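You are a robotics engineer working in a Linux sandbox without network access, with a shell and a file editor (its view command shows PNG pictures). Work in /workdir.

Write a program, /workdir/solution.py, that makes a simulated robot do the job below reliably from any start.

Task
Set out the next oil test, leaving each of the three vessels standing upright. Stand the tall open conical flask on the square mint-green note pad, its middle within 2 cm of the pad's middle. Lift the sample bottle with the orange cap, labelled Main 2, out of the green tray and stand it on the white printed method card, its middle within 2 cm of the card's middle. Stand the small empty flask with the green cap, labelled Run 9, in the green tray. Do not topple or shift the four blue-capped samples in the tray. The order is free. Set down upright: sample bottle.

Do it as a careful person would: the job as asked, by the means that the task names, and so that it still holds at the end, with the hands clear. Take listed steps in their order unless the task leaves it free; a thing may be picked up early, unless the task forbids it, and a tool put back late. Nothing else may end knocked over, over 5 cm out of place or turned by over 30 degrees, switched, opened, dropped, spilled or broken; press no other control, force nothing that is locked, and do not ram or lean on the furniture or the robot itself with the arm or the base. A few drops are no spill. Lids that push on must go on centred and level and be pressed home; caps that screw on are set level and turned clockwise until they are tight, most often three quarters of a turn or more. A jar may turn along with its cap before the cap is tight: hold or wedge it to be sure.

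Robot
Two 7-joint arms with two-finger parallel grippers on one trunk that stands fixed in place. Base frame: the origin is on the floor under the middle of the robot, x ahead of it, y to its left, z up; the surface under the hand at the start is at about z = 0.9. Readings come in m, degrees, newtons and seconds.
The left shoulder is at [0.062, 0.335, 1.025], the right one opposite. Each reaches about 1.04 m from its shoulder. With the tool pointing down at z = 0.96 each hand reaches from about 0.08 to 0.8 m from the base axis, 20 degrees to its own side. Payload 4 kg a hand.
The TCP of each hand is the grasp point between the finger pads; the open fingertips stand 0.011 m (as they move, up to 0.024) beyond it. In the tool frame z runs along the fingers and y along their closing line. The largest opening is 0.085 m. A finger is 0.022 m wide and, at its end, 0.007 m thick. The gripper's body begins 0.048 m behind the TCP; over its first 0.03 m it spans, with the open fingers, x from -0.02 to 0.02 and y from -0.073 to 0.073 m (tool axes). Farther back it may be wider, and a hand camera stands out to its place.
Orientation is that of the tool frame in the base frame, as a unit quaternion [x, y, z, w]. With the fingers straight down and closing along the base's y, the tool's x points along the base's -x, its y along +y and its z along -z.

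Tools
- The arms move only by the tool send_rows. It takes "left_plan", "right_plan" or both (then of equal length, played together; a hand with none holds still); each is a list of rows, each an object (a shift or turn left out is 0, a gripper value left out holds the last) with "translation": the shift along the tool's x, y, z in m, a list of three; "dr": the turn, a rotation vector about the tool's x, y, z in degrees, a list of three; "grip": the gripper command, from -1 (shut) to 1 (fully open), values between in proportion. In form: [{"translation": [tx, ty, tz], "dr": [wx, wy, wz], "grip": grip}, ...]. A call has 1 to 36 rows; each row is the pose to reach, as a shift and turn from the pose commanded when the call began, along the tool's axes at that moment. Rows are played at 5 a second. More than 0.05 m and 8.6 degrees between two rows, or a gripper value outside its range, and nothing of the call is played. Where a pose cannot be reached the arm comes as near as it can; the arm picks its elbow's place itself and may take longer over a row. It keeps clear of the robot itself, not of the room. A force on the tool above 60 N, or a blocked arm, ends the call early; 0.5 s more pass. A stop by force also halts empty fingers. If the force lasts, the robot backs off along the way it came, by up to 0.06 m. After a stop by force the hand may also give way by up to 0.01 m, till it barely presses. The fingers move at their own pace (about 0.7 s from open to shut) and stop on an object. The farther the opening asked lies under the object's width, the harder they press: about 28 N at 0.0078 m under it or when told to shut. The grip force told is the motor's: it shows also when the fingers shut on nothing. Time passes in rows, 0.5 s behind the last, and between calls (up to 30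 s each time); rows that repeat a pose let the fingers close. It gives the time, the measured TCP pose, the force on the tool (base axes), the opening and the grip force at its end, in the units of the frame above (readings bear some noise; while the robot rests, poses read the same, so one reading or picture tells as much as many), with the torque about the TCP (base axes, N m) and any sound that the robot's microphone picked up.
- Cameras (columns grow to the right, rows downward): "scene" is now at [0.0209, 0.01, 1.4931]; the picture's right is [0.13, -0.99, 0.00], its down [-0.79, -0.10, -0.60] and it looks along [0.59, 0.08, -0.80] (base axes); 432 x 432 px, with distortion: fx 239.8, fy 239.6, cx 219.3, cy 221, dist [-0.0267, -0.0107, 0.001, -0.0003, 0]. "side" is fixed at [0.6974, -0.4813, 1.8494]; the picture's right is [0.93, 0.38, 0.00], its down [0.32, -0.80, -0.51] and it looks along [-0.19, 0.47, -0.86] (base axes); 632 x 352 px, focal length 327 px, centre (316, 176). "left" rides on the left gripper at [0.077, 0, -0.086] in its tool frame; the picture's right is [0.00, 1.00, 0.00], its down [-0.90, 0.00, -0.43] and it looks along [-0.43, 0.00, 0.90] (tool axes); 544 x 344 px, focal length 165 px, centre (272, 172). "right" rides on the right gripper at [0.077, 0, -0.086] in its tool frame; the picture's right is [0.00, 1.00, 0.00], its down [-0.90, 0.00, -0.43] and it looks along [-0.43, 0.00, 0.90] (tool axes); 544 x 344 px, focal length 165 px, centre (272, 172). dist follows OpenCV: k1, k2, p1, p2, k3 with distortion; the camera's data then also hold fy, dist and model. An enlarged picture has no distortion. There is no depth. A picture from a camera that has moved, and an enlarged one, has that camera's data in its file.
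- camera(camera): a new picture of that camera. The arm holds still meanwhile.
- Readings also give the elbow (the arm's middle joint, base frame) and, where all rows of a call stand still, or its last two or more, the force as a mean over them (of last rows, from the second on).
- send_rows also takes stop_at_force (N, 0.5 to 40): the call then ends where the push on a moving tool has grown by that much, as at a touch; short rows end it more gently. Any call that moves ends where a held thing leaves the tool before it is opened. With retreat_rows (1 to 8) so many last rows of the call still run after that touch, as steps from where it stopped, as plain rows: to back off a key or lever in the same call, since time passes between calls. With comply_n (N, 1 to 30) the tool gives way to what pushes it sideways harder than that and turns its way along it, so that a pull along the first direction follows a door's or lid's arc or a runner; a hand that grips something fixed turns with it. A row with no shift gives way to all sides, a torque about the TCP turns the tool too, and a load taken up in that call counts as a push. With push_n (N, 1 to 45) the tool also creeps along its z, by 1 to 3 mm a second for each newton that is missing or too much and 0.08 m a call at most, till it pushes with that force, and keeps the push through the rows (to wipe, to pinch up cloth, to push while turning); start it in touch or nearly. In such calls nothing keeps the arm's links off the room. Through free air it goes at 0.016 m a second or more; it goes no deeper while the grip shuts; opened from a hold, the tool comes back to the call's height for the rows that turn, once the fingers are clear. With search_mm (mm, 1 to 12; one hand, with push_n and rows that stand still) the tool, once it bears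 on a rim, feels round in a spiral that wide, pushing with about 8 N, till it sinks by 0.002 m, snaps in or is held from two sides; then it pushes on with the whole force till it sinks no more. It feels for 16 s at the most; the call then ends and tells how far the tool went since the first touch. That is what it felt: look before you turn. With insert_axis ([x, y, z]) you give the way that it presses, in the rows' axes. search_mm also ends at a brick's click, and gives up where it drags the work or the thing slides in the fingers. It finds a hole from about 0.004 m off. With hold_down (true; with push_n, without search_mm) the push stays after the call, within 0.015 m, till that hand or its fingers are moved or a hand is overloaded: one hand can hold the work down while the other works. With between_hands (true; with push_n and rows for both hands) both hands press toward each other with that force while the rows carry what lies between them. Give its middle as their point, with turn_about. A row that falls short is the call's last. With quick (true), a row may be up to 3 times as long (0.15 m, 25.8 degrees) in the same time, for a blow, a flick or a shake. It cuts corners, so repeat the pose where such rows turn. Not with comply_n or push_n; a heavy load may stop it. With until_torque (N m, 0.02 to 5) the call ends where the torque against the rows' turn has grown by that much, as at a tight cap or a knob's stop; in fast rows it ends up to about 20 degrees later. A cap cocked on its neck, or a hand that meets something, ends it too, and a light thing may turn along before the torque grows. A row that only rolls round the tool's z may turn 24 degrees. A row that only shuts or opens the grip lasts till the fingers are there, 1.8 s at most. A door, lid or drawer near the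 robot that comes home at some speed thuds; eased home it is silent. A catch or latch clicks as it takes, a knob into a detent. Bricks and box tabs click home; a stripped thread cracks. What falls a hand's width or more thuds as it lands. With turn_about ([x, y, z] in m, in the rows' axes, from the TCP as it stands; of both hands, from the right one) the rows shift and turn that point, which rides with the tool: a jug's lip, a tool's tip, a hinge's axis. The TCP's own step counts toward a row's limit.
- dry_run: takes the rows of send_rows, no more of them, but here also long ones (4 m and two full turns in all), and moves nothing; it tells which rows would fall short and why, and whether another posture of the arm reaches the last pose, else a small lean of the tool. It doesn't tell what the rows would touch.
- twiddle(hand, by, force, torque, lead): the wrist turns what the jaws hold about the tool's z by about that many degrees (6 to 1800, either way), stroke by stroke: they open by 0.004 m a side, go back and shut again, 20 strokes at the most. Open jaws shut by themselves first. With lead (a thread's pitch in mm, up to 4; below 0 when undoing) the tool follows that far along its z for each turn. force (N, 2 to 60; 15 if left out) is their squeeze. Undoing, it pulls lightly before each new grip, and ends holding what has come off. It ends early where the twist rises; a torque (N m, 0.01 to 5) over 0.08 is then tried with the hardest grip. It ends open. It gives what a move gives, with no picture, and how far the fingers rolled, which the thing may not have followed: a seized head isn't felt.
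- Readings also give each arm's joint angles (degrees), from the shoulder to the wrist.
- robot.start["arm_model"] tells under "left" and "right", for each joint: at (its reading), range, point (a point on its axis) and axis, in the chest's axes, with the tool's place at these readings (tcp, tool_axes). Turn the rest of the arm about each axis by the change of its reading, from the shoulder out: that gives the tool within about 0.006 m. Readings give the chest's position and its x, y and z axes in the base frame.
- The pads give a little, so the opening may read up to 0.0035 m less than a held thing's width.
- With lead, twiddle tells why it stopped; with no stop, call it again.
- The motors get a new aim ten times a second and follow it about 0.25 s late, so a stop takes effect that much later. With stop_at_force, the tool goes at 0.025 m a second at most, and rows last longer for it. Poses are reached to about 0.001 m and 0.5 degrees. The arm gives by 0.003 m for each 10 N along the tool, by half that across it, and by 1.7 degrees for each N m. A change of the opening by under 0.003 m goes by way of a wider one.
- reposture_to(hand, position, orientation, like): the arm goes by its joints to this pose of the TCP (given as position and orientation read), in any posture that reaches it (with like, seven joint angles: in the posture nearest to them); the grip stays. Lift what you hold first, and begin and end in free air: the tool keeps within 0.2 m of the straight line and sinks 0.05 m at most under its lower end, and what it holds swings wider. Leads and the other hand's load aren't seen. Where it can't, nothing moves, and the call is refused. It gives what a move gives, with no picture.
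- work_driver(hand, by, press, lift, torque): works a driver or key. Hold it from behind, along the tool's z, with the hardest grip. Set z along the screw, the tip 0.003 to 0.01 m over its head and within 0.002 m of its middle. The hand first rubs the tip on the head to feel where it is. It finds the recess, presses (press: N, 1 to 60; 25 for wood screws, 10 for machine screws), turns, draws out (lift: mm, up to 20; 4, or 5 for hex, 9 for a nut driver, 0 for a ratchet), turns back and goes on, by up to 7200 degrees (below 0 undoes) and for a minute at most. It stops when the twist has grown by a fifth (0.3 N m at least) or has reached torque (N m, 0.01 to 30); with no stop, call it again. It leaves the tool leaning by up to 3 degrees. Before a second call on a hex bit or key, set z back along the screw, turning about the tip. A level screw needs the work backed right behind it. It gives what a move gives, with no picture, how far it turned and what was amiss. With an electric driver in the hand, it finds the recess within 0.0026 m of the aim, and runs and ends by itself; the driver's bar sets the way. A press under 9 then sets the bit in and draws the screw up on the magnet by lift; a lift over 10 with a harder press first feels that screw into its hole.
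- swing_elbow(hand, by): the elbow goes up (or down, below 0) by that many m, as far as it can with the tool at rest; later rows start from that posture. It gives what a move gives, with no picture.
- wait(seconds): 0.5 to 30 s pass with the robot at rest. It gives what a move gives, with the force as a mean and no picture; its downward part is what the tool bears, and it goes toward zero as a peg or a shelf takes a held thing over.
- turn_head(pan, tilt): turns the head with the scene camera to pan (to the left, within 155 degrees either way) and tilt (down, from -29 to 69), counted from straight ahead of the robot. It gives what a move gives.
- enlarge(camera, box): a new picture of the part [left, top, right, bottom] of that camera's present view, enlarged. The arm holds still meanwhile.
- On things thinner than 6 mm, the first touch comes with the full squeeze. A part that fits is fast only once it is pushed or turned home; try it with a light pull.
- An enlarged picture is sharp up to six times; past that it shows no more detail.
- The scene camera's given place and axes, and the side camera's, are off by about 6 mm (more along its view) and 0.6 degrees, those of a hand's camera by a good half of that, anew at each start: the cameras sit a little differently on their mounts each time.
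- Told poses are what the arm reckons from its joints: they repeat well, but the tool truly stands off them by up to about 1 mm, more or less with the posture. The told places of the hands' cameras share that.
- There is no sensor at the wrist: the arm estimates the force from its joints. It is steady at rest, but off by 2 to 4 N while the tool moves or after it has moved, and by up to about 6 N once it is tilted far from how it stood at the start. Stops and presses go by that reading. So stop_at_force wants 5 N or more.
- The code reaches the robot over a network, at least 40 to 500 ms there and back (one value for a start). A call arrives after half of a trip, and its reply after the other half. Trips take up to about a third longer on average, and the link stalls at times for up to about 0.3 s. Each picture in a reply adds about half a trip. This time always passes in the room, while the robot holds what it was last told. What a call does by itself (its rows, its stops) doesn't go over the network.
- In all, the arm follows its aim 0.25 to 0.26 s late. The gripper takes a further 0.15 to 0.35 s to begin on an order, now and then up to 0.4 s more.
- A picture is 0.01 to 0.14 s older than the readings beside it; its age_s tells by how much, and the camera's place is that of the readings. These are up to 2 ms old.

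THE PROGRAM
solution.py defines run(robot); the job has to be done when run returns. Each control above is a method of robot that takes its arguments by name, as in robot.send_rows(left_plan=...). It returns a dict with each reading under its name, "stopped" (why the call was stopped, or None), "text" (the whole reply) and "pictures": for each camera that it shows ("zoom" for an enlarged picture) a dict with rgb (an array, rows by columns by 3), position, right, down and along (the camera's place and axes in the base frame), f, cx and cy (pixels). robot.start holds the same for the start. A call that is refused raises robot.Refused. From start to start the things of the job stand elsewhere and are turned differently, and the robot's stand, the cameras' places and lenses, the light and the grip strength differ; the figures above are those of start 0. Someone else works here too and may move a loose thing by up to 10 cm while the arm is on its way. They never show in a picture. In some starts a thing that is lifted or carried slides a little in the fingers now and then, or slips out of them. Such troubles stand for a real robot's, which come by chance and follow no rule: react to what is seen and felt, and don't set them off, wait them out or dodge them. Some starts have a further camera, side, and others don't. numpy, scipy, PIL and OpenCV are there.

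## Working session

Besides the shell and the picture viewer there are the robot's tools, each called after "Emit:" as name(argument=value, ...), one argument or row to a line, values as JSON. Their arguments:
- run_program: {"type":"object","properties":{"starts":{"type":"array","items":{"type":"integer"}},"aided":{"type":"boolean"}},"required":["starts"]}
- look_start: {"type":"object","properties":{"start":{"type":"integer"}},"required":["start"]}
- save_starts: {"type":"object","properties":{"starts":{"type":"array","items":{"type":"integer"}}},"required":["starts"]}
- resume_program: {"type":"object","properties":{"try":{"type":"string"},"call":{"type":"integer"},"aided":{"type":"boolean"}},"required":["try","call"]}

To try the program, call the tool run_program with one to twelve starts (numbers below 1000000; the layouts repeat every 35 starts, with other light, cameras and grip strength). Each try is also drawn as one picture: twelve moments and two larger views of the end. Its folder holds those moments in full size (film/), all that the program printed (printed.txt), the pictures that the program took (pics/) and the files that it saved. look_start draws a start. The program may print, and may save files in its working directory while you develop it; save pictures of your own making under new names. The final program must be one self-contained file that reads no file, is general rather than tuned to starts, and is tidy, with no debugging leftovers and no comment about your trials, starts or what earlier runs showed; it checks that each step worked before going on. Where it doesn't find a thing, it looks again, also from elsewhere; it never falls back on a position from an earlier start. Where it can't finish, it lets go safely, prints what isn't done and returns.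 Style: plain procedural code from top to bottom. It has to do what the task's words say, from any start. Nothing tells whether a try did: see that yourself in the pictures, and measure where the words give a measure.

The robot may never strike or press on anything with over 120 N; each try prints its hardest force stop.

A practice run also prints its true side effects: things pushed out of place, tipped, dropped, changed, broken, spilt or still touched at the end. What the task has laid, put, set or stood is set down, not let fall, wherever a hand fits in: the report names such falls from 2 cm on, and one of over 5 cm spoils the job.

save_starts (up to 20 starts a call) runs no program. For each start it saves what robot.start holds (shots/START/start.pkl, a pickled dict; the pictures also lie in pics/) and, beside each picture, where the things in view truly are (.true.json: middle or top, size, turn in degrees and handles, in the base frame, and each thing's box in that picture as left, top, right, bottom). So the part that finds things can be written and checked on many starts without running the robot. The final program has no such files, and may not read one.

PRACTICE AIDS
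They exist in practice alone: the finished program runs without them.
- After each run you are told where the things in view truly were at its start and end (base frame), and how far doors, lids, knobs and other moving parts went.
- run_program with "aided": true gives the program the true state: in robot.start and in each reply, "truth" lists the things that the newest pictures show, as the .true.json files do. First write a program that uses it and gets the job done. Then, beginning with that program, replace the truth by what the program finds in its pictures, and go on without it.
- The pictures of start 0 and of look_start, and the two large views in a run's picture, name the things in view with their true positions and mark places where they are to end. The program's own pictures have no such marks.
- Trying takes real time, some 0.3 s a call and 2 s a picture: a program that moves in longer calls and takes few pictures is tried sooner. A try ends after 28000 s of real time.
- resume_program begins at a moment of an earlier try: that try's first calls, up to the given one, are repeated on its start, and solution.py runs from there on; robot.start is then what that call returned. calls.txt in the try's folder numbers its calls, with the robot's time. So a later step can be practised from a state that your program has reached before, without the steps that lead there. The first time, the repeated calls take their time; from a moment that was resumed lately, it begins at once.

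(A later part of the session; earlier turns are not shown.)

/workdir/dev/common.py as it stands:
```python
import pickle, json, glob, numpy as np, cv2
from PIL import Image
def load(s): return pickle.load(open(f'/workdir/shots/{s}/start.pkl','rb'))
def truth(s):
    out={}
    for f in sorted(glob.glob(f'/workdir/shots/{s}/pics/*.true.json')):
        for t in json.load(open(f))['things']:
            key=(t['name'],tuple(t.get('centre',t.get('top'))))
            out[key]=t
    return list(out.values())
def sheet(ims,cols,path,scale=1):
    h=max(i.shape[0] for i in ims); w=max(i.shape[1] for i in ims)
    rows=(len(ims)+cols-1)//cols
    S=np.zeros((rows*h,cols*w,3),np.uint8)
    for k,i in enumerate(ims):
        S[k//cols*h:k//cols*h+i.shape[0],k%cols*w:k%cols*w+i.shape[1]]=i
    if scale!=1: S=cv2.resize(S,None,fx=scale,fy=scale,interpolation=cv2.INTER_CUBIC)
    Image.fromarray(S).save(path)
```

```bash
cd /workdir/dev; python3 -c "
from common import *
names=set()
for s in range(8,20):
    d=load(s); T=truth(s)
    print('==',s,'side' in d['pictures'],d['left_position'],d['right_position'],d['head pan, tilt'])
    o=''
    for t in T:
        names.add(t['name'])
        if t['name'] in('conical flask','mint note pad','method card','green tray','screw cap'):
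            o+=f\" {t['name'].split()[0]}{t.get('centre',t.get('top'))}{t['yaw']:.0f}\"
    print(o)
    tr=[t for t in T if t['name']=='method card'][0]
    print('     rel:',sorted([(t['name'][7:8],)+tuple(np.round((np.array(t['centre'][:2])-tr['centre'][:2]),3).tolist()) for t in T if t['name'] in ('sample flask','sample bottle')]))
print(names)
"
python3 -c "
from common import *
sheet([load(s)['pictures'][c]['rgb'] for s in (0,2,5,7,10,13) for c in ('left','right')],3,'../view/a.png')
"
```

```text
== 8 True [0.4578, 0.0431, 1.1933] [0.3257, -0.1887, 1.2239] [5.2, 45.7]
 conical[0.368, 0.258, 0.972]35 mint[0.397, 0.037, 0.904]-149 method[0.686, -0.264, 0.9]-93 screw[0.38, -0.25, 0.985]-90
     rel: [('b', 0.106, -0.001), ('b', 0.124, 0.05), ('b', 0.176, -0.032), ('f', -0.306, 0.014), ('f', 0.142, 0.119), ('f', 0.207, 0.027)]
== 9 True [0.4459, 0.111, 1.109] [0.3098, -0.2143, 1.2303] [4.7, 52.0]
 conical[0.284, 0.207, 0.972]66 mint[0.364, -0.031, 0.904]107 method[0.636, -0.214, 0.9]-93 screw[0.33, -0.2, 0.985]-90
     rel: [('b', 0.106, -0.001), ('b', 0.124, 0.05), ('b', 0.176, -0.032), ('f', -0.306, 0.014), ('f', 0.142, 0.119), ('f', 0.207, 0.027)]
== 10 True [0.4595, -0.004, 1.1719] [0.3305, -0.3194, 1.2065] [-17.3, 47.7]
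 conical[0.329, 0.101, 0.972]83 mint[0.273, -0.015, 0.904]14 method[0.636, -0.314, 0.9]-93 green[0.805, -0.269, 0.903]-90 screw[0.33, -0.3, 0.985]-90
     rel: [('b', 0.106, -0.001), ('b', 0.124, 0.05), ('b', 0.176, -0.032), ('f', -0.306, 0.014), ('f', 0.142, 0.119), ('f', 0.207, 0.027)]
== 11 True [0.4464, 0.109, 1.109] [0.3771, -0.2641, 1.1507] [12.8, 55.1]
 conical[0.357, 0.275, 0.972]-45 mint[0.334, -0.094, 0.904]-93 method[0.636, -0.214, 0.9]-93 green[0.805, -0.169, 0.903]-90 screw[0.33, -0.2, 0.985]-90
     rel: [('b', 0.106, -0.001), ('b', 0.124, 0.05), ('b', 0.176, -0.032), ('f', -0.306, 0.014), ('f', 0.142, 0.119), ('f', 0.207, 0.027)]
== 12 True [0.3702, 0.0702, 1.1367] [0.3984, -0.2301, 1.1613] [2.7, 53.4]
 conical[0.338, 0.209, 0.972]119 mint[0.401, -0.053, 0.904]172 method[0.636, -0.214, 0.9]-93 green[0.805, -0.169, 0.903]-90 screw[0.33, -0.2, 0.985]-90
     rel: [('b', 0.106, -0.001), ('b', 0.124, 0.05), ('b', 0.176, -0.032), ('f', -0.306, 0.014), ('f', 0.142, 0.119), ('f', 0.207, 0.027)]
== 13 True [0.5404, 0.0567, 1.1091] [0.3802, -0.26, 1.136] [10.3, 47.8]
 conical[0.377, 0.31, 0.972]4 mint[0.385, -0.11, 0.904]-9 method[0.636, -0.214, 0.9]-93 green[0.805, -0.169, 0.903]-90 screw[0.33, -0.2, 0.985]-90
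     rel: [('b', 0.106, -0.001), ('b', 0.124, 0.05), ('b', 0.176, -0.032), ('f', -0.306, 0.014), ('f', 0.142, 0.119), ('f', 0.207, 0.027)]
== 14 True [0.3584, 0.1136, 1.1443] [0.3945, -0.2365, 1.176] [13.4, 44.9]
 conical[0.432, 0.339, 0.972]-155 mint[0.33, -0.015, 0.904]-43 method[0.686, -0.164, 0.9]-93 screw[0.38, -0.15, 0.985]-90
     rel: [('b', 0.106, -0.001), ('b', 0.124, 0.05), ('b', 0.176, -0.032), ('f', -0.306, 0.014), ('f', 0.142, 0.119), ('f', 0.207, 0.027)]
== 15 True [0.361, 0.106, 1.1722] [0.3265, -0.1867, 1.1921] [8.4, 49.6]
 conical[0.395, 0.267, 0.972]-80 mint[0.26, -0.018, 0.904]88 method[0.636, -0.214, 0.9]-93 green[0.805, -0.169, 0.903]-90 screw[0.33, -0.2, 0.985]-90
     rel: [('b', 0.106, -0.001), ('b', 0.124, 0.05), ('b', 0.176, -0.032), ('f', -0.306, 0.014), ('f', 0.142, 0.119), ('f', 0.207, 0.027)]
== 16 True [0.3605, 0.1076, 1.1662] [0.3729, -0.2701, 1.1521] [-2.6, 51.2]
 conical[0.392, 0.121, 0.972]-70 mint[0.317, -0.008, 0.904]-17 method[0.686, -0.164, 0.9]-93 green[0.855, -0.119, 0.903]-90 screw[0.38, -0.15, 0.985]-90
     rel: [('b', 0.106, -0.001), ('b', 0.124, 0.05), ('b', 0.176, -0.032), ('f', -0.306, 0.014), ('f', 0.142, 0.119), ('f', 0.207, 0.027)]
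== 17 True [0.4561, 0.0582, 1.1591] [0.425, -0.3385, 1.129] [4.0, 52.8]
 conical[0.434, 0.2, 0.972]-102 mint[0.377, -0.1, 0.904]79 method[0.686, -0.214, 0.9]-93 screw[0.38, -0.2, 0.985]-90
     rel: [('b', 0.106, -0.001), ('b', 0.124, 0.05), ('b', 0.176, -0.032), ('f', -0.306, 0.014), ('f', 0.142, 0.119), ('f', 0.207, 0.027)]
== 18 True [0.4536, 0.0758, 1.109] [0.322, -0.1944, 1.2226] [11.8, 46.1]
 conical[0.293, 0.286, 0.972]-135 mint[0.385, -0.074, 0.904]-84 method[0.636, -0.214, 0.9]-93 green[0.805, -0.169, 0.903]-90 screw[0.33, -0.2, 0.985]-90
     rel: [('b', 0.106, -0.001), ('b', 0.124, 0.05), ('b', 0.176, -0.032), ('f', -0.306, 0.014), ('f', 0.142, 0.119), ('f', 0.207, 0.027)]
== 19 True [0.4521, 0.0809, 1.1095] [0.3276, -0.1847, 1.217] [12.9, 50.7]
 conical[0.276, 0.332, 0.972]14 mint[0.293, 0.003, 0.904]23 method[0.636, -0.214, 0.9]-93 screw[0.33, -0.2, 0.985]-90
     rel: [('b', 0.106, -0.001), ('b', 0.124, 0.05), ('b', 0.176, -0.032), ('f', -0.306, 0.014), ('f', 0.142, 0.119), ('f', 0.207, 0.027)]
{'steel elbow', 'blue shop towel', 'sample bottle', 'cork ring', 'big flange clamp', 'steel hose barb', 'mint note pad', 'screw cap', 'stirrer dial', 'boiling flask', 'heating mantle', 'green tray', 'conical flask', 'sample flask', 'white blanking plug', 'method card', 'mantle heat switch'}
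```

View /workdir/view/a.png

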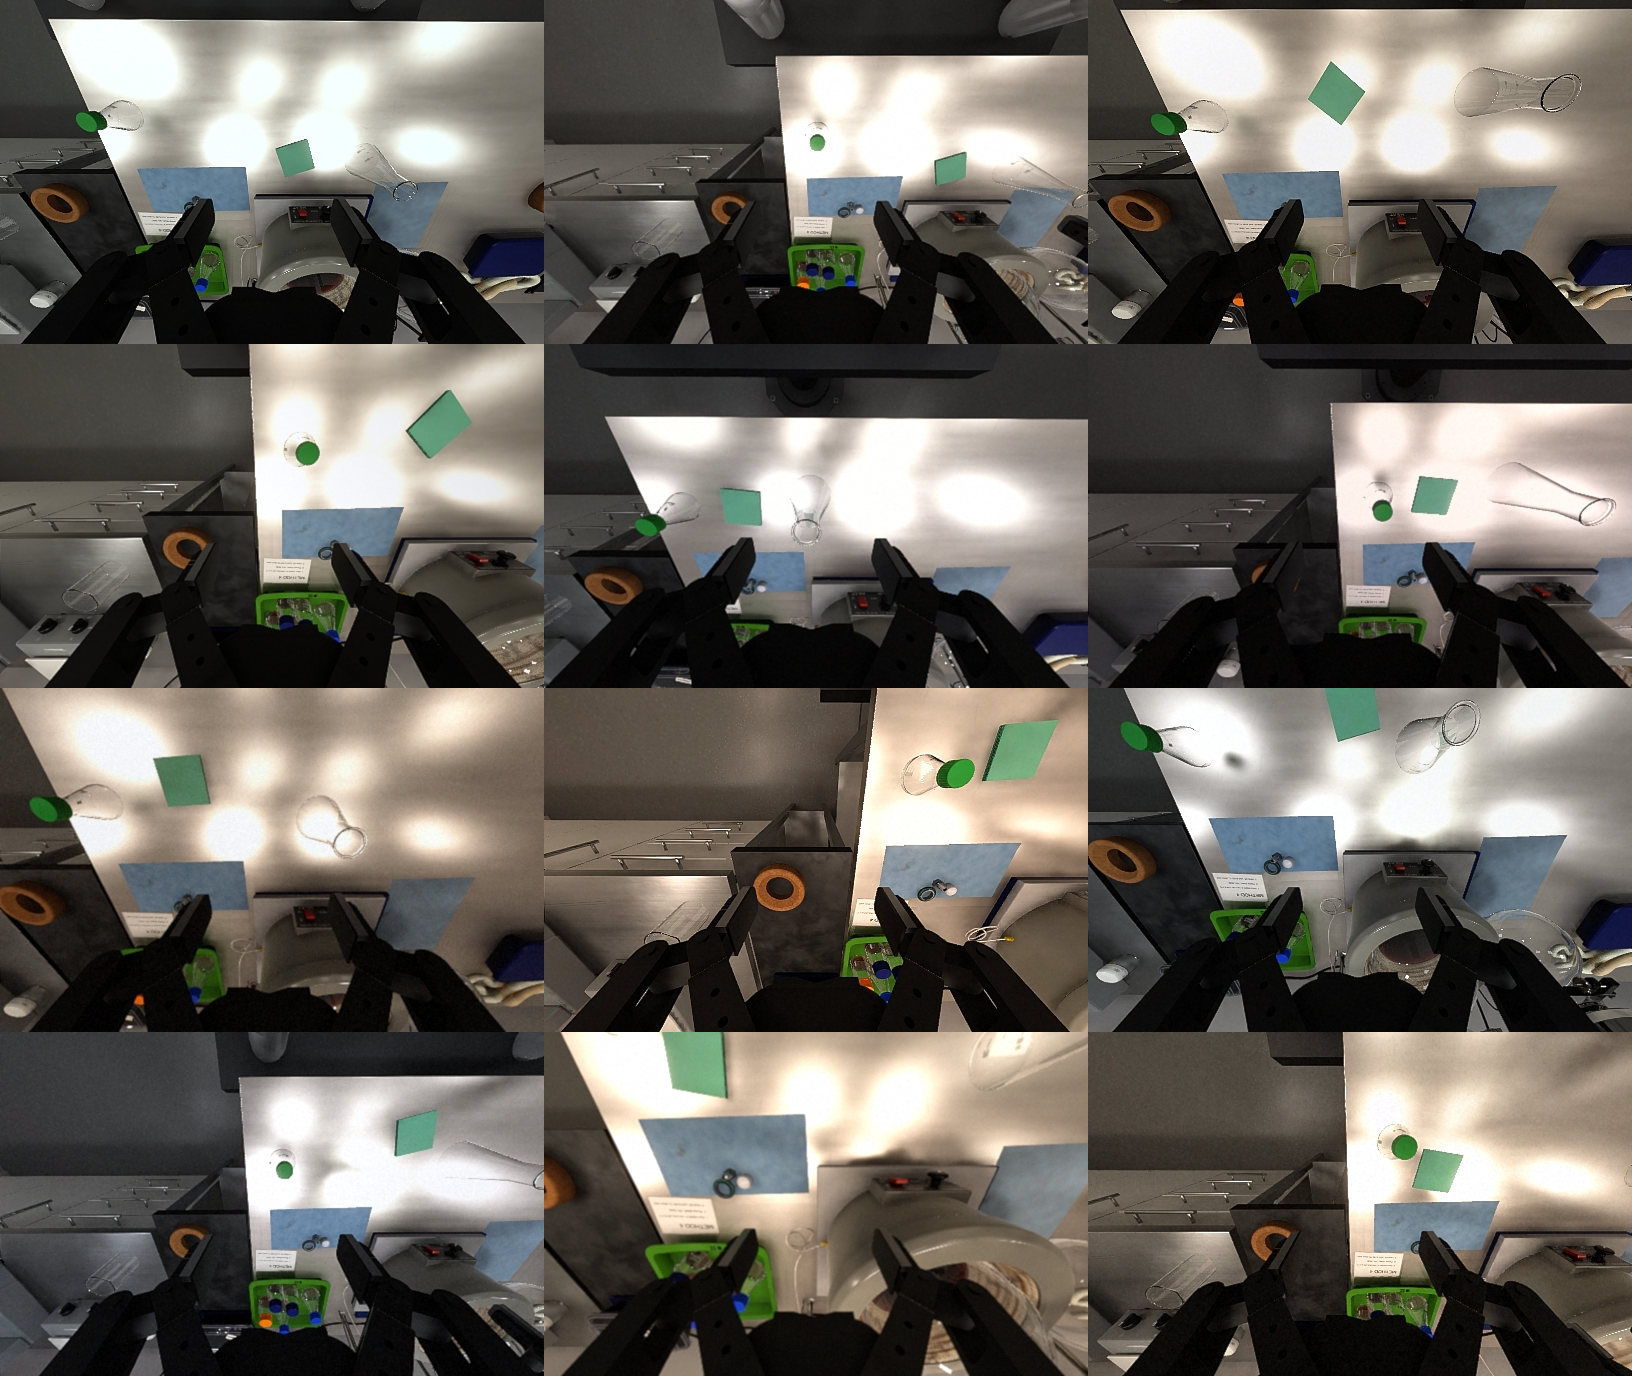

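```bash
cd /workdir; cat > dev/lib0.py <<'E'
import numpy as np, cv2, pickle, time
from scipy.spatial.transform import Rotation as Rot, Slerp

class S: pass
def pose(r,h): return np.array(r[h+'_position'],float), Rot.from_quat(r[h+'_orientation'])
def axes(heading,lean=0,flip=True):
    base=Rot.from_matrix(np.diag([1.,-1,-1]) if flip else np.diag([-1.,1,-1]))
    return Rot.from_euler('z',heading,degrees=True)*Rot.from_euler('y',-lean,degrees=True)*base
def move(robot,h,p,R=None,grip=None,step=0.035,turn=7.5,**kw):
    p0,R0=pose(S.r,h)
    p=np.array(p,float); R=R0 if R is None else R
    rv=(R0.inv()*R).as_rotvec(degrees=True)
    n=int(max(1,np.ceil(np.linalg.norm(p-p0)/step),np.ceil(np.linalg.norm(rv)/turn)))
    assert n<=36
    rows=[]
    for k in range(1,n+1):
        row={'translation':R0.inv().apply((p-p0)*k/n).tolist(),'dr':(rv*k/n).tolist()}
        if grip is not None: row['grip']=grip
        rows.append(row)
    S.r=robot.send_rows(**{h+'_plan':rows},**kw)
    q,Q=pose(S.r,h)
    print(h,'t',S.r['t'],'err',np.round((q-p)*1000,1),round((Q.inv()*R).magnitude()*57.3,2),S.r['stopped'],S.r[h+'_joint angles'],S.r[h+'_elbow'],S.r[h+'_force'],S.r[h+'_gripper_width'],list(S.r.get('pictures',{})))
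    return S.r
E
cat dev/lib0.py > solution.py; cat >> solution.py <<'E'
def run(robot):
    S.r=robot.start
    r=robot.enlarge(camera='side',box=[120,70,260,200]); print(r['text']); print({k:(v.shape if k=='rgb' else v) for k,v in r['pictures']['zoom'].items()})
    r=robot.enlarge(camera='side',box=[300,205,460,335])
    p,R=pose(S.r,'right')
    move(robot,'right',[0.40,-0.30,1.22],axes(90,0))
    print(S.r['text'])
    move(robot,'right',[0.45,-0.30,1.22],axes(0,0))
    move(robot,'right',[0.70,-0.22,1.20],axes(0,30))
    robot.camera(camera='right')
    robot.camera(camera='side')
    robot.camera(camera='scene')
    move(robot,'right',[0.79,-0.20,1.10],axes(0,35))
    robot.camera(camera='right')
    r=robot.enlarge(camera='right',box=[136,0,408,220]); print({k:(v.shape if k=='rgb' else v) for k,v in r['pictures']['zoom'].items()})
    r=robot.enlarge(camera='side',box=[280,180,460,335])
    r=robot.enlarge(camera='scene',box=[250,70,380,200])
    move(robot,'right',[0.62,-0.21,1.05],axes(0,25))
    robot.camera(camera='right')
    r=robot.enlarge(camera='right',box=[136,0,408,220])
    print(robot.dry_run(right_plan=[{'translation':[0.2,0,0.3]}]))
E
```

```text
(no output)
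```

Emit:
run_program(
  starts=[0],
  aided=true,
)

```text
start 0: the program ran to its end; ended at 14 s after 17 calls; force stops 0; side effects: none; picture: runs/002_start0/film.png
truly, at the start (base frame, m): conical flask middle [0.43, 0.322, 0.972], turned -53.0 degrees; mint note pad middle [0.426, 0.161, 0.904], turned 19.0 degrees; sample bottle middle [0.812, -0.246, 0.942], turned -135.0 degrees; method card middle [0.636, -0.214, 0.9], turned -93.0 degrees; sample flask middle [0.33, -0.2, 0.945], turned -90.0 degrees; green tray top [0.805, -0.169, 0.903], turned -90.0 degrees; sample flask middle [0.778, -0.095, 0.949], turned -132.0 degrees; sample flask middle [0.843, -0.187, 0.949], turned -128.0 degrees; sample bottle middle [0.76, -0.164, 0.942], turned -128.0 degrees; sample bottle middle [0.742, -0.215, 0.942], turned -140.0 degrees; screw cap middle [0.33, -0.2, 0.985], turned -90.0 degrees; mantle heat switch middle [0.538, 0.176, 0.964], turned to -0.0 degrees (shut 0.0, open 24.0); stirrer dial middle [0.531, 0.231, 0.965], turned to 0.0 degrees (shut 0.0, open 270.0); steel elbow middle [0.676, 0.22, 1.216], turned -90.0 degrees; big flange clamp middle [0.663, 0.262, 1.243], turned to -0.0 degrees (shut 0.0, open 60.0); boiling flask middle [0.676, 0.187, 1.081], turned -90.0 degrees
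truly, at the end (base frame, m): conical flask middle [0.43, 0.322, 0.972], turned -53.0 degrees; mint note pad middle [0.426, 0.161, 0.904], turned 19.0 degrees; sample bottle middle [0.812, -0.246, 0.942], turned -135.0 degrees; method card middle [0.636, -0.214, 0.9], turned -93.0 degrees; sample flask middle [0.33, -0.2, 0.945], turned -90.0 degrees; green tray top [0.805, -0.169, 0.903], turned -90.0 degrees; sample flask middle [0.778, -0.095, 0.949], turned -132.0 degrees; sample flask middle [0.843, -0.187, 0.949], turned -128.0 degrees; sample bottle middle [0.76, -0.164, 0.942], turned -128.0 degrees; sample bottle middle [0.742, -0.215, 0.942], turned -140.0 degrees; screw cap middle [0.742, -0.215, 0.974], turned -140.0 degrees; screw cap middle [0.76, -0.164, 0.974], turned -128.0 degrees; centring ring middle [0.573, -0.116, 0.905], turned -90.0 degrees; steel hose barb middle [0.545, -0.099, 0.914], turned -90.0 degrees; screw cap middle [0.778, -0.095, 0.988], turned -132.0 degrees; white blanking plug middle [0.557, -0.073, 0.911], turned -90.0 degrees
truly, parts that move: mantle heat switch turns from 0 (shut) to 24 (open) degrees: -0 at the start, -0 to -0 on the way, -0 at the end; stirrer dial turns from 0 (shut) to 270 (open) degrees: 0 at the start, 0 to 0 on the way, 0 at the end; big flange clamp turns from 0 (shut) to 60 (open) degrees: -0 at the start, -0 to -0 on the way, -0 at the end
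1: joint 4 at its end (1 is at the shoulder); short by 0.024 m and 0.0 degrees; no clear posture reaches the last pose from here; it does with the tool turned by [0.0, -15.0, 0.0] degrees about the base axes)', 'truth': [{'name': 'conical flask', 'centre': [0.43, 0.322, 0.972], 'size': [0.084, 0.084, 0.145], 'yaw': -53.0, 'tilt': 0, 'foot_top_z': [0.9, 1.045]}, {'name': 'mint note pad', 'centre': [0.426, 0.161, 0.904], 'size': [0.076, 0.076, 0.008], 'yaw': 19.0, 'tilt': 0, 'foot_top_z': [0.9, 0.908]}, {'name': 'sample bottle', 'centre': [0.812, -0.246, 0.942], 'size': [0.049, 0.049, 0.078], 'yaw': -135.0, 'tilt': 0, 'foot_top_z': [0.903, 0.981]}, {'name': 'method card', 'centre': [0.636, -0.214, 0.9], 'size': [0.125, 0.088, 0.0], 'yaw': -93.0, 'tilt': 0, 'foot_top_z': [0.9, 0.9]}, {'name': 'sample flask', 'centre': [0.33, -0.2, 0.945], 'size': [0.06, 0.06, 0.091], 'yaw': -90.0, 'tilt': 0, 'foot_top_z': [0.9, 0.991]}, {'name': 'green tray', 'top': [0.805, -0.169, 0.903], 'size': [0.2, 0.176], 'yaw': -90.0}, {'name': 'sample flask', 'centre': [0.778, -0.095, 0.949], 'size': [0.06, 0.06, 0.091], 'yaw': -132.0, 'tilt': 0, 'foot_top_z': [0.903, 0.994]}, {'name': 'sample flask', 'centre': [0.843, -0.187, 0.949], 'size': [0.06, 0.06, 0.091], 'yaw': -128.0, 'tilt': 0, 'foot_top_z': [0.903, 0.994]}, {'name': 'sample bottle', 'centre': [0.76, -0.164, 0.942], 'size': [0.049, 0.049, 0.078], 'yaw': -128.0, 'tilt': 0, 'foot_top_z': [0.903, 0.981]}, {'name': 'sample bottle', 'centre': [0.742, -0.215, 0.942], 'size': [0.049, 0.049, 0.078], 'yaw': -140.0, 'tilt': 0, 'foot_top_z': [0.903, 0.981]}, {'name': 'screw cap', 'centre': [0.742, -0.215, 0.974], 'size': [0.038, 0.038, 0.02], 'yaw': -140.0, 'tilt': 0, 'foot_top_z': [0.964, 0.984]}, {'name': 'screw cap', 'centre': [0.76, -0.164, 0.974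], 'size': [0.038, 0.038, 0.02], 'yaw': -128.0, 'tilt': 0, 'foot_top_z': [0.964, 0.984]}, {'name': 'centring ring', 'centre': [0.573, -0.116, 0.905], 'size': [0.041, 0.041, 0.009], 'yaw': -90.0, 'tilt': 0, 'foot_top_z': [0.901, 0.91]}, {'name': 'steel hose barb', 'centre': [0.545, -0.099, 0.914], 'size': [0.021, 0.018, 0.026], 'yaw': -90.0, 'tilt': 0, 'foot_top_z': [0.901, 0.927]}, {'name': 'screw cap', 'centre': [0.778, -0.095, 0.988], 'size': [0.031, 0.031, 0.019], 'yaw': -132.0, 'tilt': 0, 'foot_top_z': [0.978, 0.997]}, {'name': 'white blanking plug', 'centre': [0.557, -0.073, 0.911], 'size': [0.027, 0.027, 0.02], 'yaw': -90.0, 'tilt': 0, 'foot_top_z': [0.901, 0.921]}], 'pictures': {}}
```

```bash
cd /workdir/runs/002_start0; ls . pics film; cut -c1-900 printed.txt | head -60; cat calls.txt | cut -c1-200
```

```text
.:
calls.txt
film
film.png
pics
printed.txt
solution.py

film:
00_0s.png
01_0s.png
02_7s.png
03_7s.png
04_7s.png
05_7s.png
06_9s.png
07_9s.png
08_9s.png
09_9s.png
10_14s.png
11_14s.png

pics:
000_left.json
000_left.png
000_right.json
000_right.png
000_scene.json
000_scene.png
000_side.json
000_side.png
001_zoom.json
001_zoom.png
002_zoom.json
002_zoom.png
007_right.json
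007_right.png
008_side.json
008_side.png
009_scene.json
009_scene.png
011_right.json
011_right.png
012_zoom.json
012_zoom.png
013_zoom.json
013_zoom.png
014_zoom.json
014_zoom.png
016_right.json
016_right.png
017_zoom.json
017_zoom.png
2.71 times; it has an f, cx and cy of its own
{'position': array([ 0.6974, -0.4813,  1.8494]), 'right': array([0.9262, 0.3771, 0.    ]), 'down': array([ 0.3239, -0.7955, -0.5121]), 'along': array([-0.1931,  0.4743, -0.8589]), 'f': 885.0, 'cx': 657.2, 'cy': 287.0, 'age_s': 0.106, 'rgb': (352, 632, 3)}
right t 3.5 err [0.2 0.2 0.4] 0.44 None [57.9, 7.8, 65.1, 70.0, -7.4, 107.0, 94.7] [0.1008, -0.2812, 1.441] [-2.4, 1.8, -0.5] 0.0851 []
t: 3.5
left_position: [0.3615, 0.1044, 1.188]
left_orientation: [0.0, 1.0, 0.0, 0.0]
left_force: [-0.3, -0.1, 0.5]
left_wrist_torque: [0.14, 0.21, -0.32]
left_gripper_width: 0.0851
left_grasp_force: 0.0
left_joint angles: [25.1, 9.9, -14.9, 69.9, 2.6, 100.6, 140.8]
left_elbow: [0.126, 0.3048, 1.44]
right_position: [0.4002, -0.2998, 1.2204]
right_orientation: [0.708, 0.706, -0.002, -0.003]
right_force: [-2.4, 1.8, -0.5]
right_wrist_torque: [-0.13, -0.42, 0.07]
right_gripper_width: 0.0851
right_grasp_force: 0.0
right_joint angles: [57.9, 7.8, 65.1, 70.0, -7.4, 107.0, 94.7]
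right_elbow: [0.1008, -0.2812, 1.441]
right joints allow a turn about the tool's z of: [300.0, -80.0]
chest position: [0.0001, 0.0001, 1.0249]
chest axes: [[1.0, 0.0, 0.0], [0.0, 1.0, 0.0], [0.0, 0.0, 1.0]]
head pan, tilt: [7.4, 53.1]
right t 6.6 err [ 0.  -0.6  0.5] 0.41 None [51.9, 23.8, 85.0, 62.0, -25.9, 113.2, 21.6] [0.177, -0.199, 1.4069] [-1.6, 1.7, -0.7] 0.0851 []
right t 8.9 err [ 0.1  1.7 -0.3] 0.38 None [42.9, 38.5, 78.5, 51.5, -48.3, 84.0, 12.3] [0.263, -0.1561, 1.3499] [-1.6, 0.7, -1.0] 0.0851 []
right t 11.0 err [ 0.1 -0.4  0.3] 0.31 None [40.3, 48.6, 73.4, 56.3, -56.0, 66.7, 15.3] [0.3099, -0.1311, 1.2982] [-0.7, 1.5, 0.8] 0.0851 []
{'position': array([ 0.8026, -0.2011,  1.2154]), 'right': array([ 5.6e-03, -1.0e+00, -2.0e-04]), 'down': array([-0.9852, -0.0055, -0.1711]), 'along': array([ 0.1711,  0.0012, -0.9852]), 'f': 258.4, 'cx': 272.0, 'cy': 268.9, 'age_s': 0.02, 'rgb': (344, 544, 3)}
right t 13.8 err [0.1 1.  0.2] 0.34 None [62.1, 37.8, 82.1, 88.4, -47.1, 62.9, 23.3] [0.1928, -0.1029, 1.353] [-0.3, 2.5, 0.5] 0.0851 []
{'stopped': None, 'text': 'right hand would fall short: row 1 (row 1: joint 4 at its end (1 is at the shoulder); short by 0.024 m and 0.0 degrees; no clear posture reaches the last pose from here; it does with the tool turned by [0.0, -15.0, 0.0] degrees about the base axes)', 'right hand would fall short': 'row 1 (row 1: joint 4 at its end (1 is at the shoulder); short by 0.024 m and 0.0 degrees; no clear posture reaches the last pose from here; it does with the tool turned by [0.0, -15.0, 0.0] degrees about the base axes)', 'truth': [{'name': 'conical flask', 'centre': [0.43, 0.322, 0.972], 'size': [0.084, 0.084, 0.145], 'yaw': -53.0, 'tilt': 0, 'foot_top_z': [0.9, 1.045]}, {'name': 'mint note pad', 'centre': [0.426, 0.161, 0.904], 'size':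 [0.076, 0.076, 0.008], 'yaw': 19.0, 'tilt': 0, 'foot_top_z': [0.9, 0.908]}, {'name': 'sample bottle', 'centre': [0.812, -0.246, 0.942], 'size': [0.0
1 0.1 s enlarge
2 0.4 s enlarge
3 3.5 s send_rows
4 6.6 s send_rows
5 8.9 s send_rows
6 9.0 s camera
7 9.3 s camera
8 9.5 s camera
9 11.0 s send_rows
10 11.2 s camera
11 11.4 s enlarge
12 11.6 s enlarge
13 11.9 s enlarge
14 13.8 s send_rows
15 14.0 s camera
16 14.2 s enlarge
17 14.4 s dry_run
```

View /workdir/runs/002_start0/film.png

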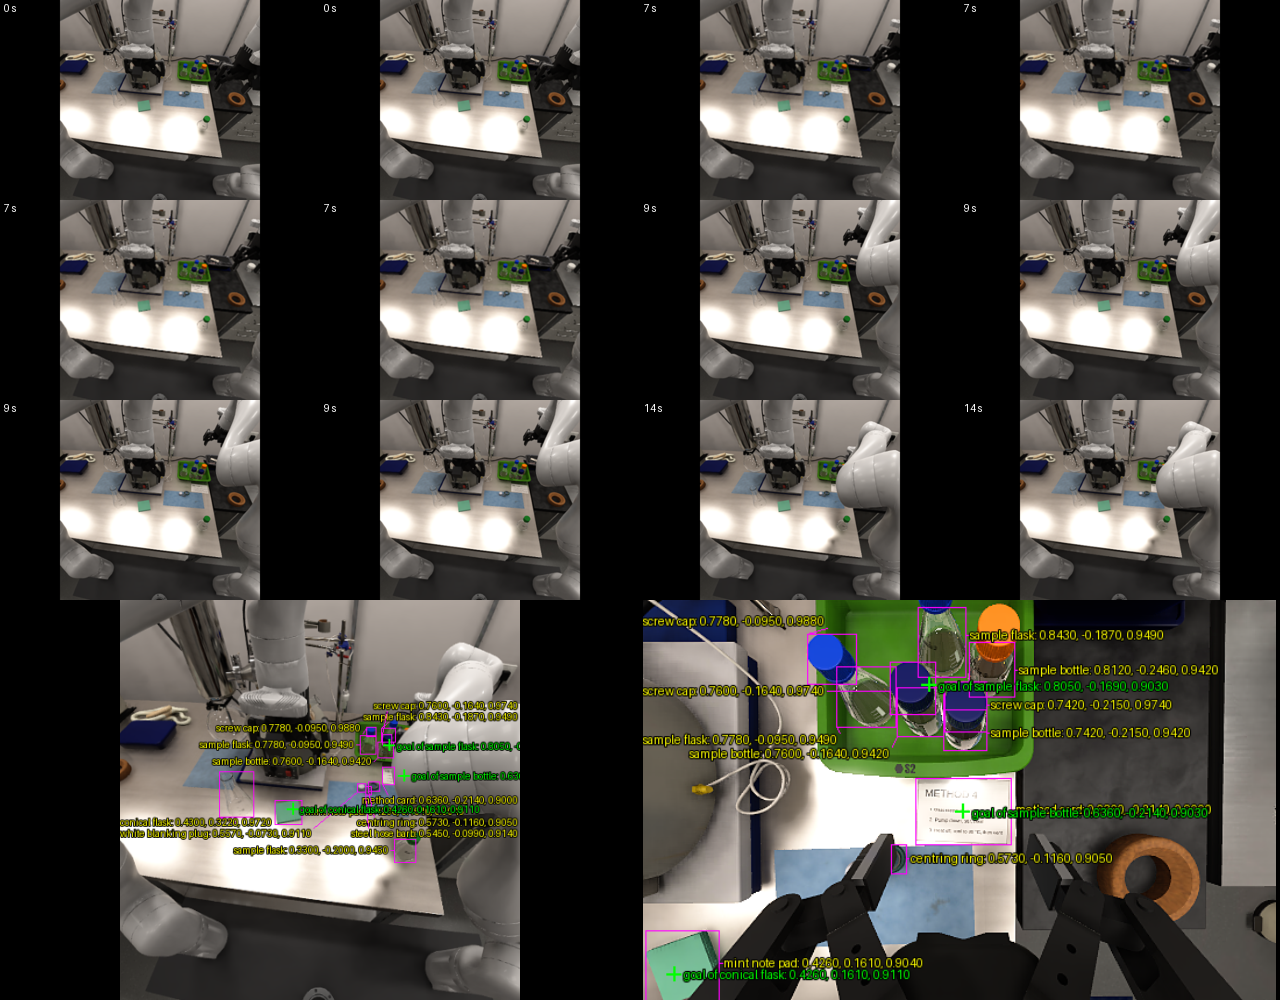

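```bash
cd /workdir/dev; python3 -c "
from common import *
P='../runs/002_start0/pics/'
sheet([np.array(Image.open(P+n+'.png').convert('RGB')) for n in ['001_zoom','002_zoom','007_right','008_side','011_right','012_zoom','013_zoom','014_zoom','016_right','017_zoom']],3,'../view/a.png')
"
```

```text
(no output)
```

View /workdir/view/a.png

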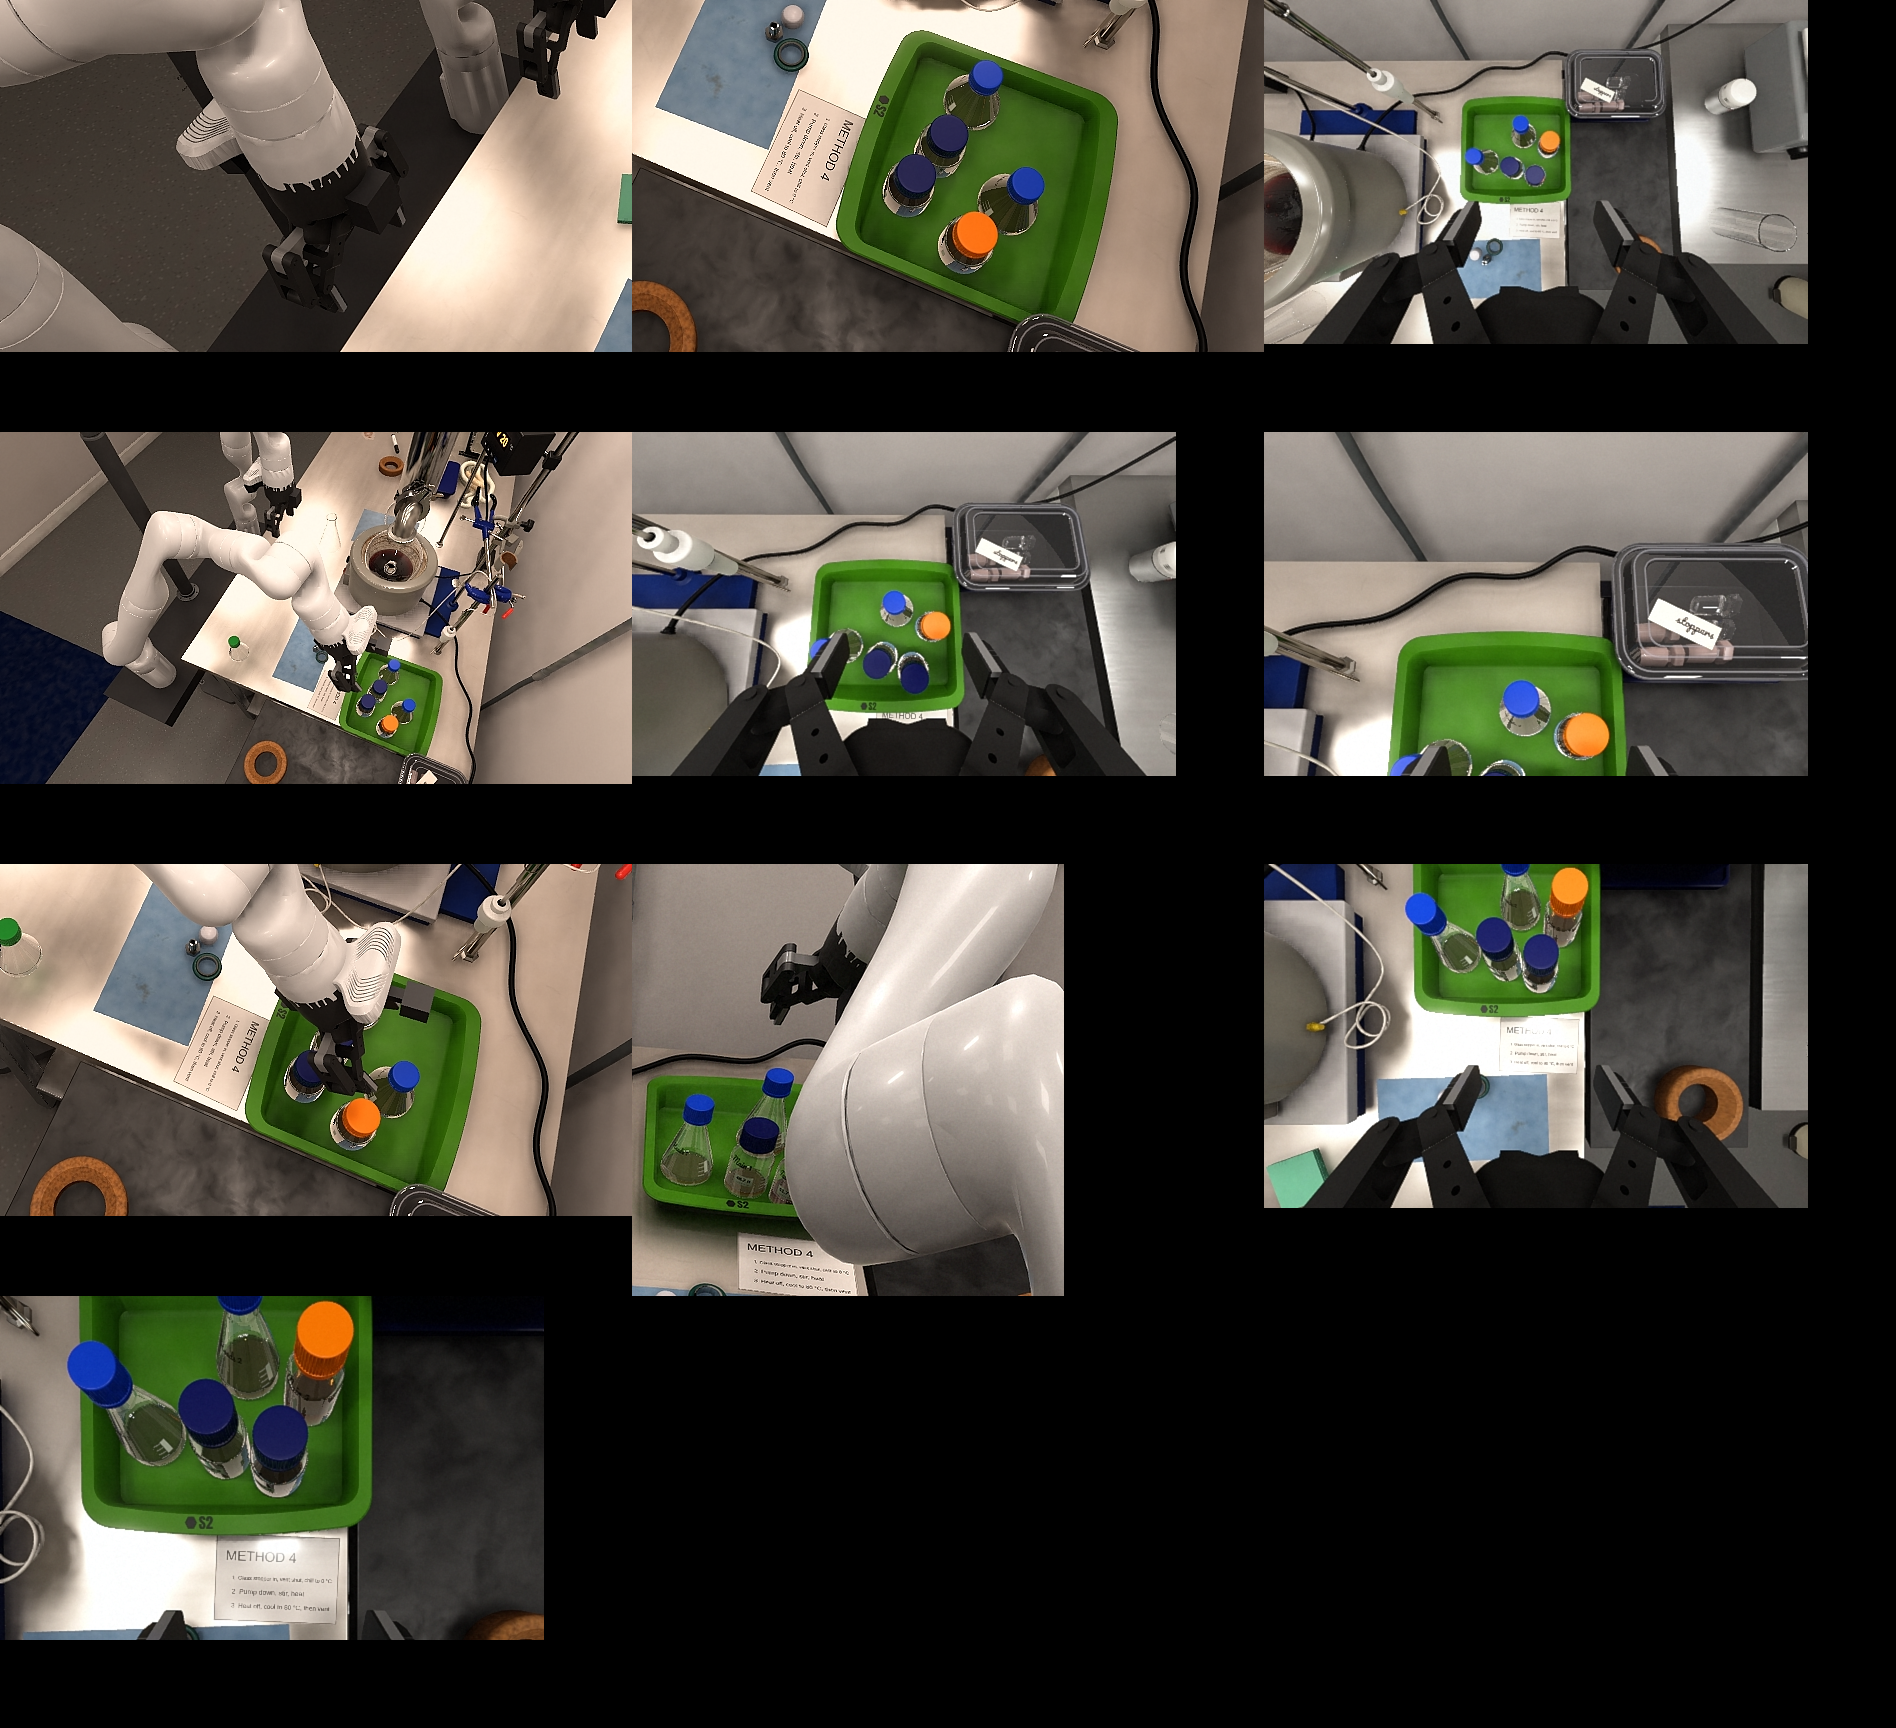

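```bash
cd /workdir; cat dev/lib0.py > solution.py; cat >> solution.py <<'E'
def keep(name,r):
    pickle.dump({k:v for k,v in r.items()},open(name+'.pkl','wb'))
def proj(pic,P):
    d=np.array(P,float)-pic['position']; z=d@pic['along']
    return np.array([pic['cx']+pic['f']*(d@pic['right'])/z,pic['cy']+pic['f']*(d@pic['down'])/z])
def zoom(robot,cam,P,half):
    pic=robot.camera(camera=cam)['pictures'][cam]
    u=proj(pic,P); H,W=pic['rgb'].shape[:2]
    box=[max(0,u[0]-half),max(0,u[1]-half),min(W,u[0]+half),min(H,u[1]+half)]
    return robot.enlarge(camera=cam,box=[int(b) for b in box])
def run(robot):
    S.r=robot.start
    keep('z_con_scene',zoom(robot,'scene',[0.43,0.322,0.972],36))
    keep('z_con_side',zoom(robot,'side',[0.43,0.322,0.972],30))
    keep('z_gr_scene',zoom(robot,'scene',[0.33,-0.2,0.95],36))
    keep('z_or_scene',zoom(robot,'scene',[0.8,-0.2,0.95],36))
    move(robot,'right',[0.40,-0.20,1.30],axes(60,0))
    S.r=robot.turn_head(pan=-25,tilt=15)
    keep('pose_g',S.r)
    keep('z_grip',zoom(robot,'scene',[0.4,-0.2,1.40],90))
    move(robot,'right',[0.40,-0.20,1.30],axes(-25,0),grip=0.2)
    keep('pose_g2',S.r)
    keep('z_grip2',zoom(robot,'scene',[0.4,-0.2,1.40],90))
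    S.r=robot.turn_head(pan=0,tilt=50)
    move(robot,'left',[0.43,0.322,1.15])
    keep('z_con_l1',zoom(robot,'left',[0.43,0.322,1.0],70))
    move(robot,'left',[0.43,0.322,1.08])
    keep('z_con_l2',zoom(robot,'left',[0.43,0.322,1.0],90))
    move(robot,'left',[0.43,0.322,1.025])
    keep('z_con_l3',zoom(robot,'left',[0.43,0.322,1.0],110))
    S.r=robot.send_rows(left_plan=[{'grip':-1}]); print(S.r['text'])
    keep('z_con_l4',zoom(robot,'left',[0.43,0.322,1.0],110))
    move(robot,'left',[0.43,0.322,1.045]);print(S.r['text'])
    keep('z_con_l5',zoom(robot,'left',[0.43,0.322,1.02],110))
    print(robot.wait(seconds=1)['text'])
    move(robot,'left',[0.43,0.322,1.015],stop_at_force=5);print(S.r['text'])
    S.r=robot.send_rows(left_plan=[{'grip':1}]); print(S.r['text'])
    move(robot,'left',[0.43,0.322,1.15])
    keep('z_con_l6',zoom(robot,'left',[0.43,0.322,1.0],70))
E
```

```text
(no output)
```

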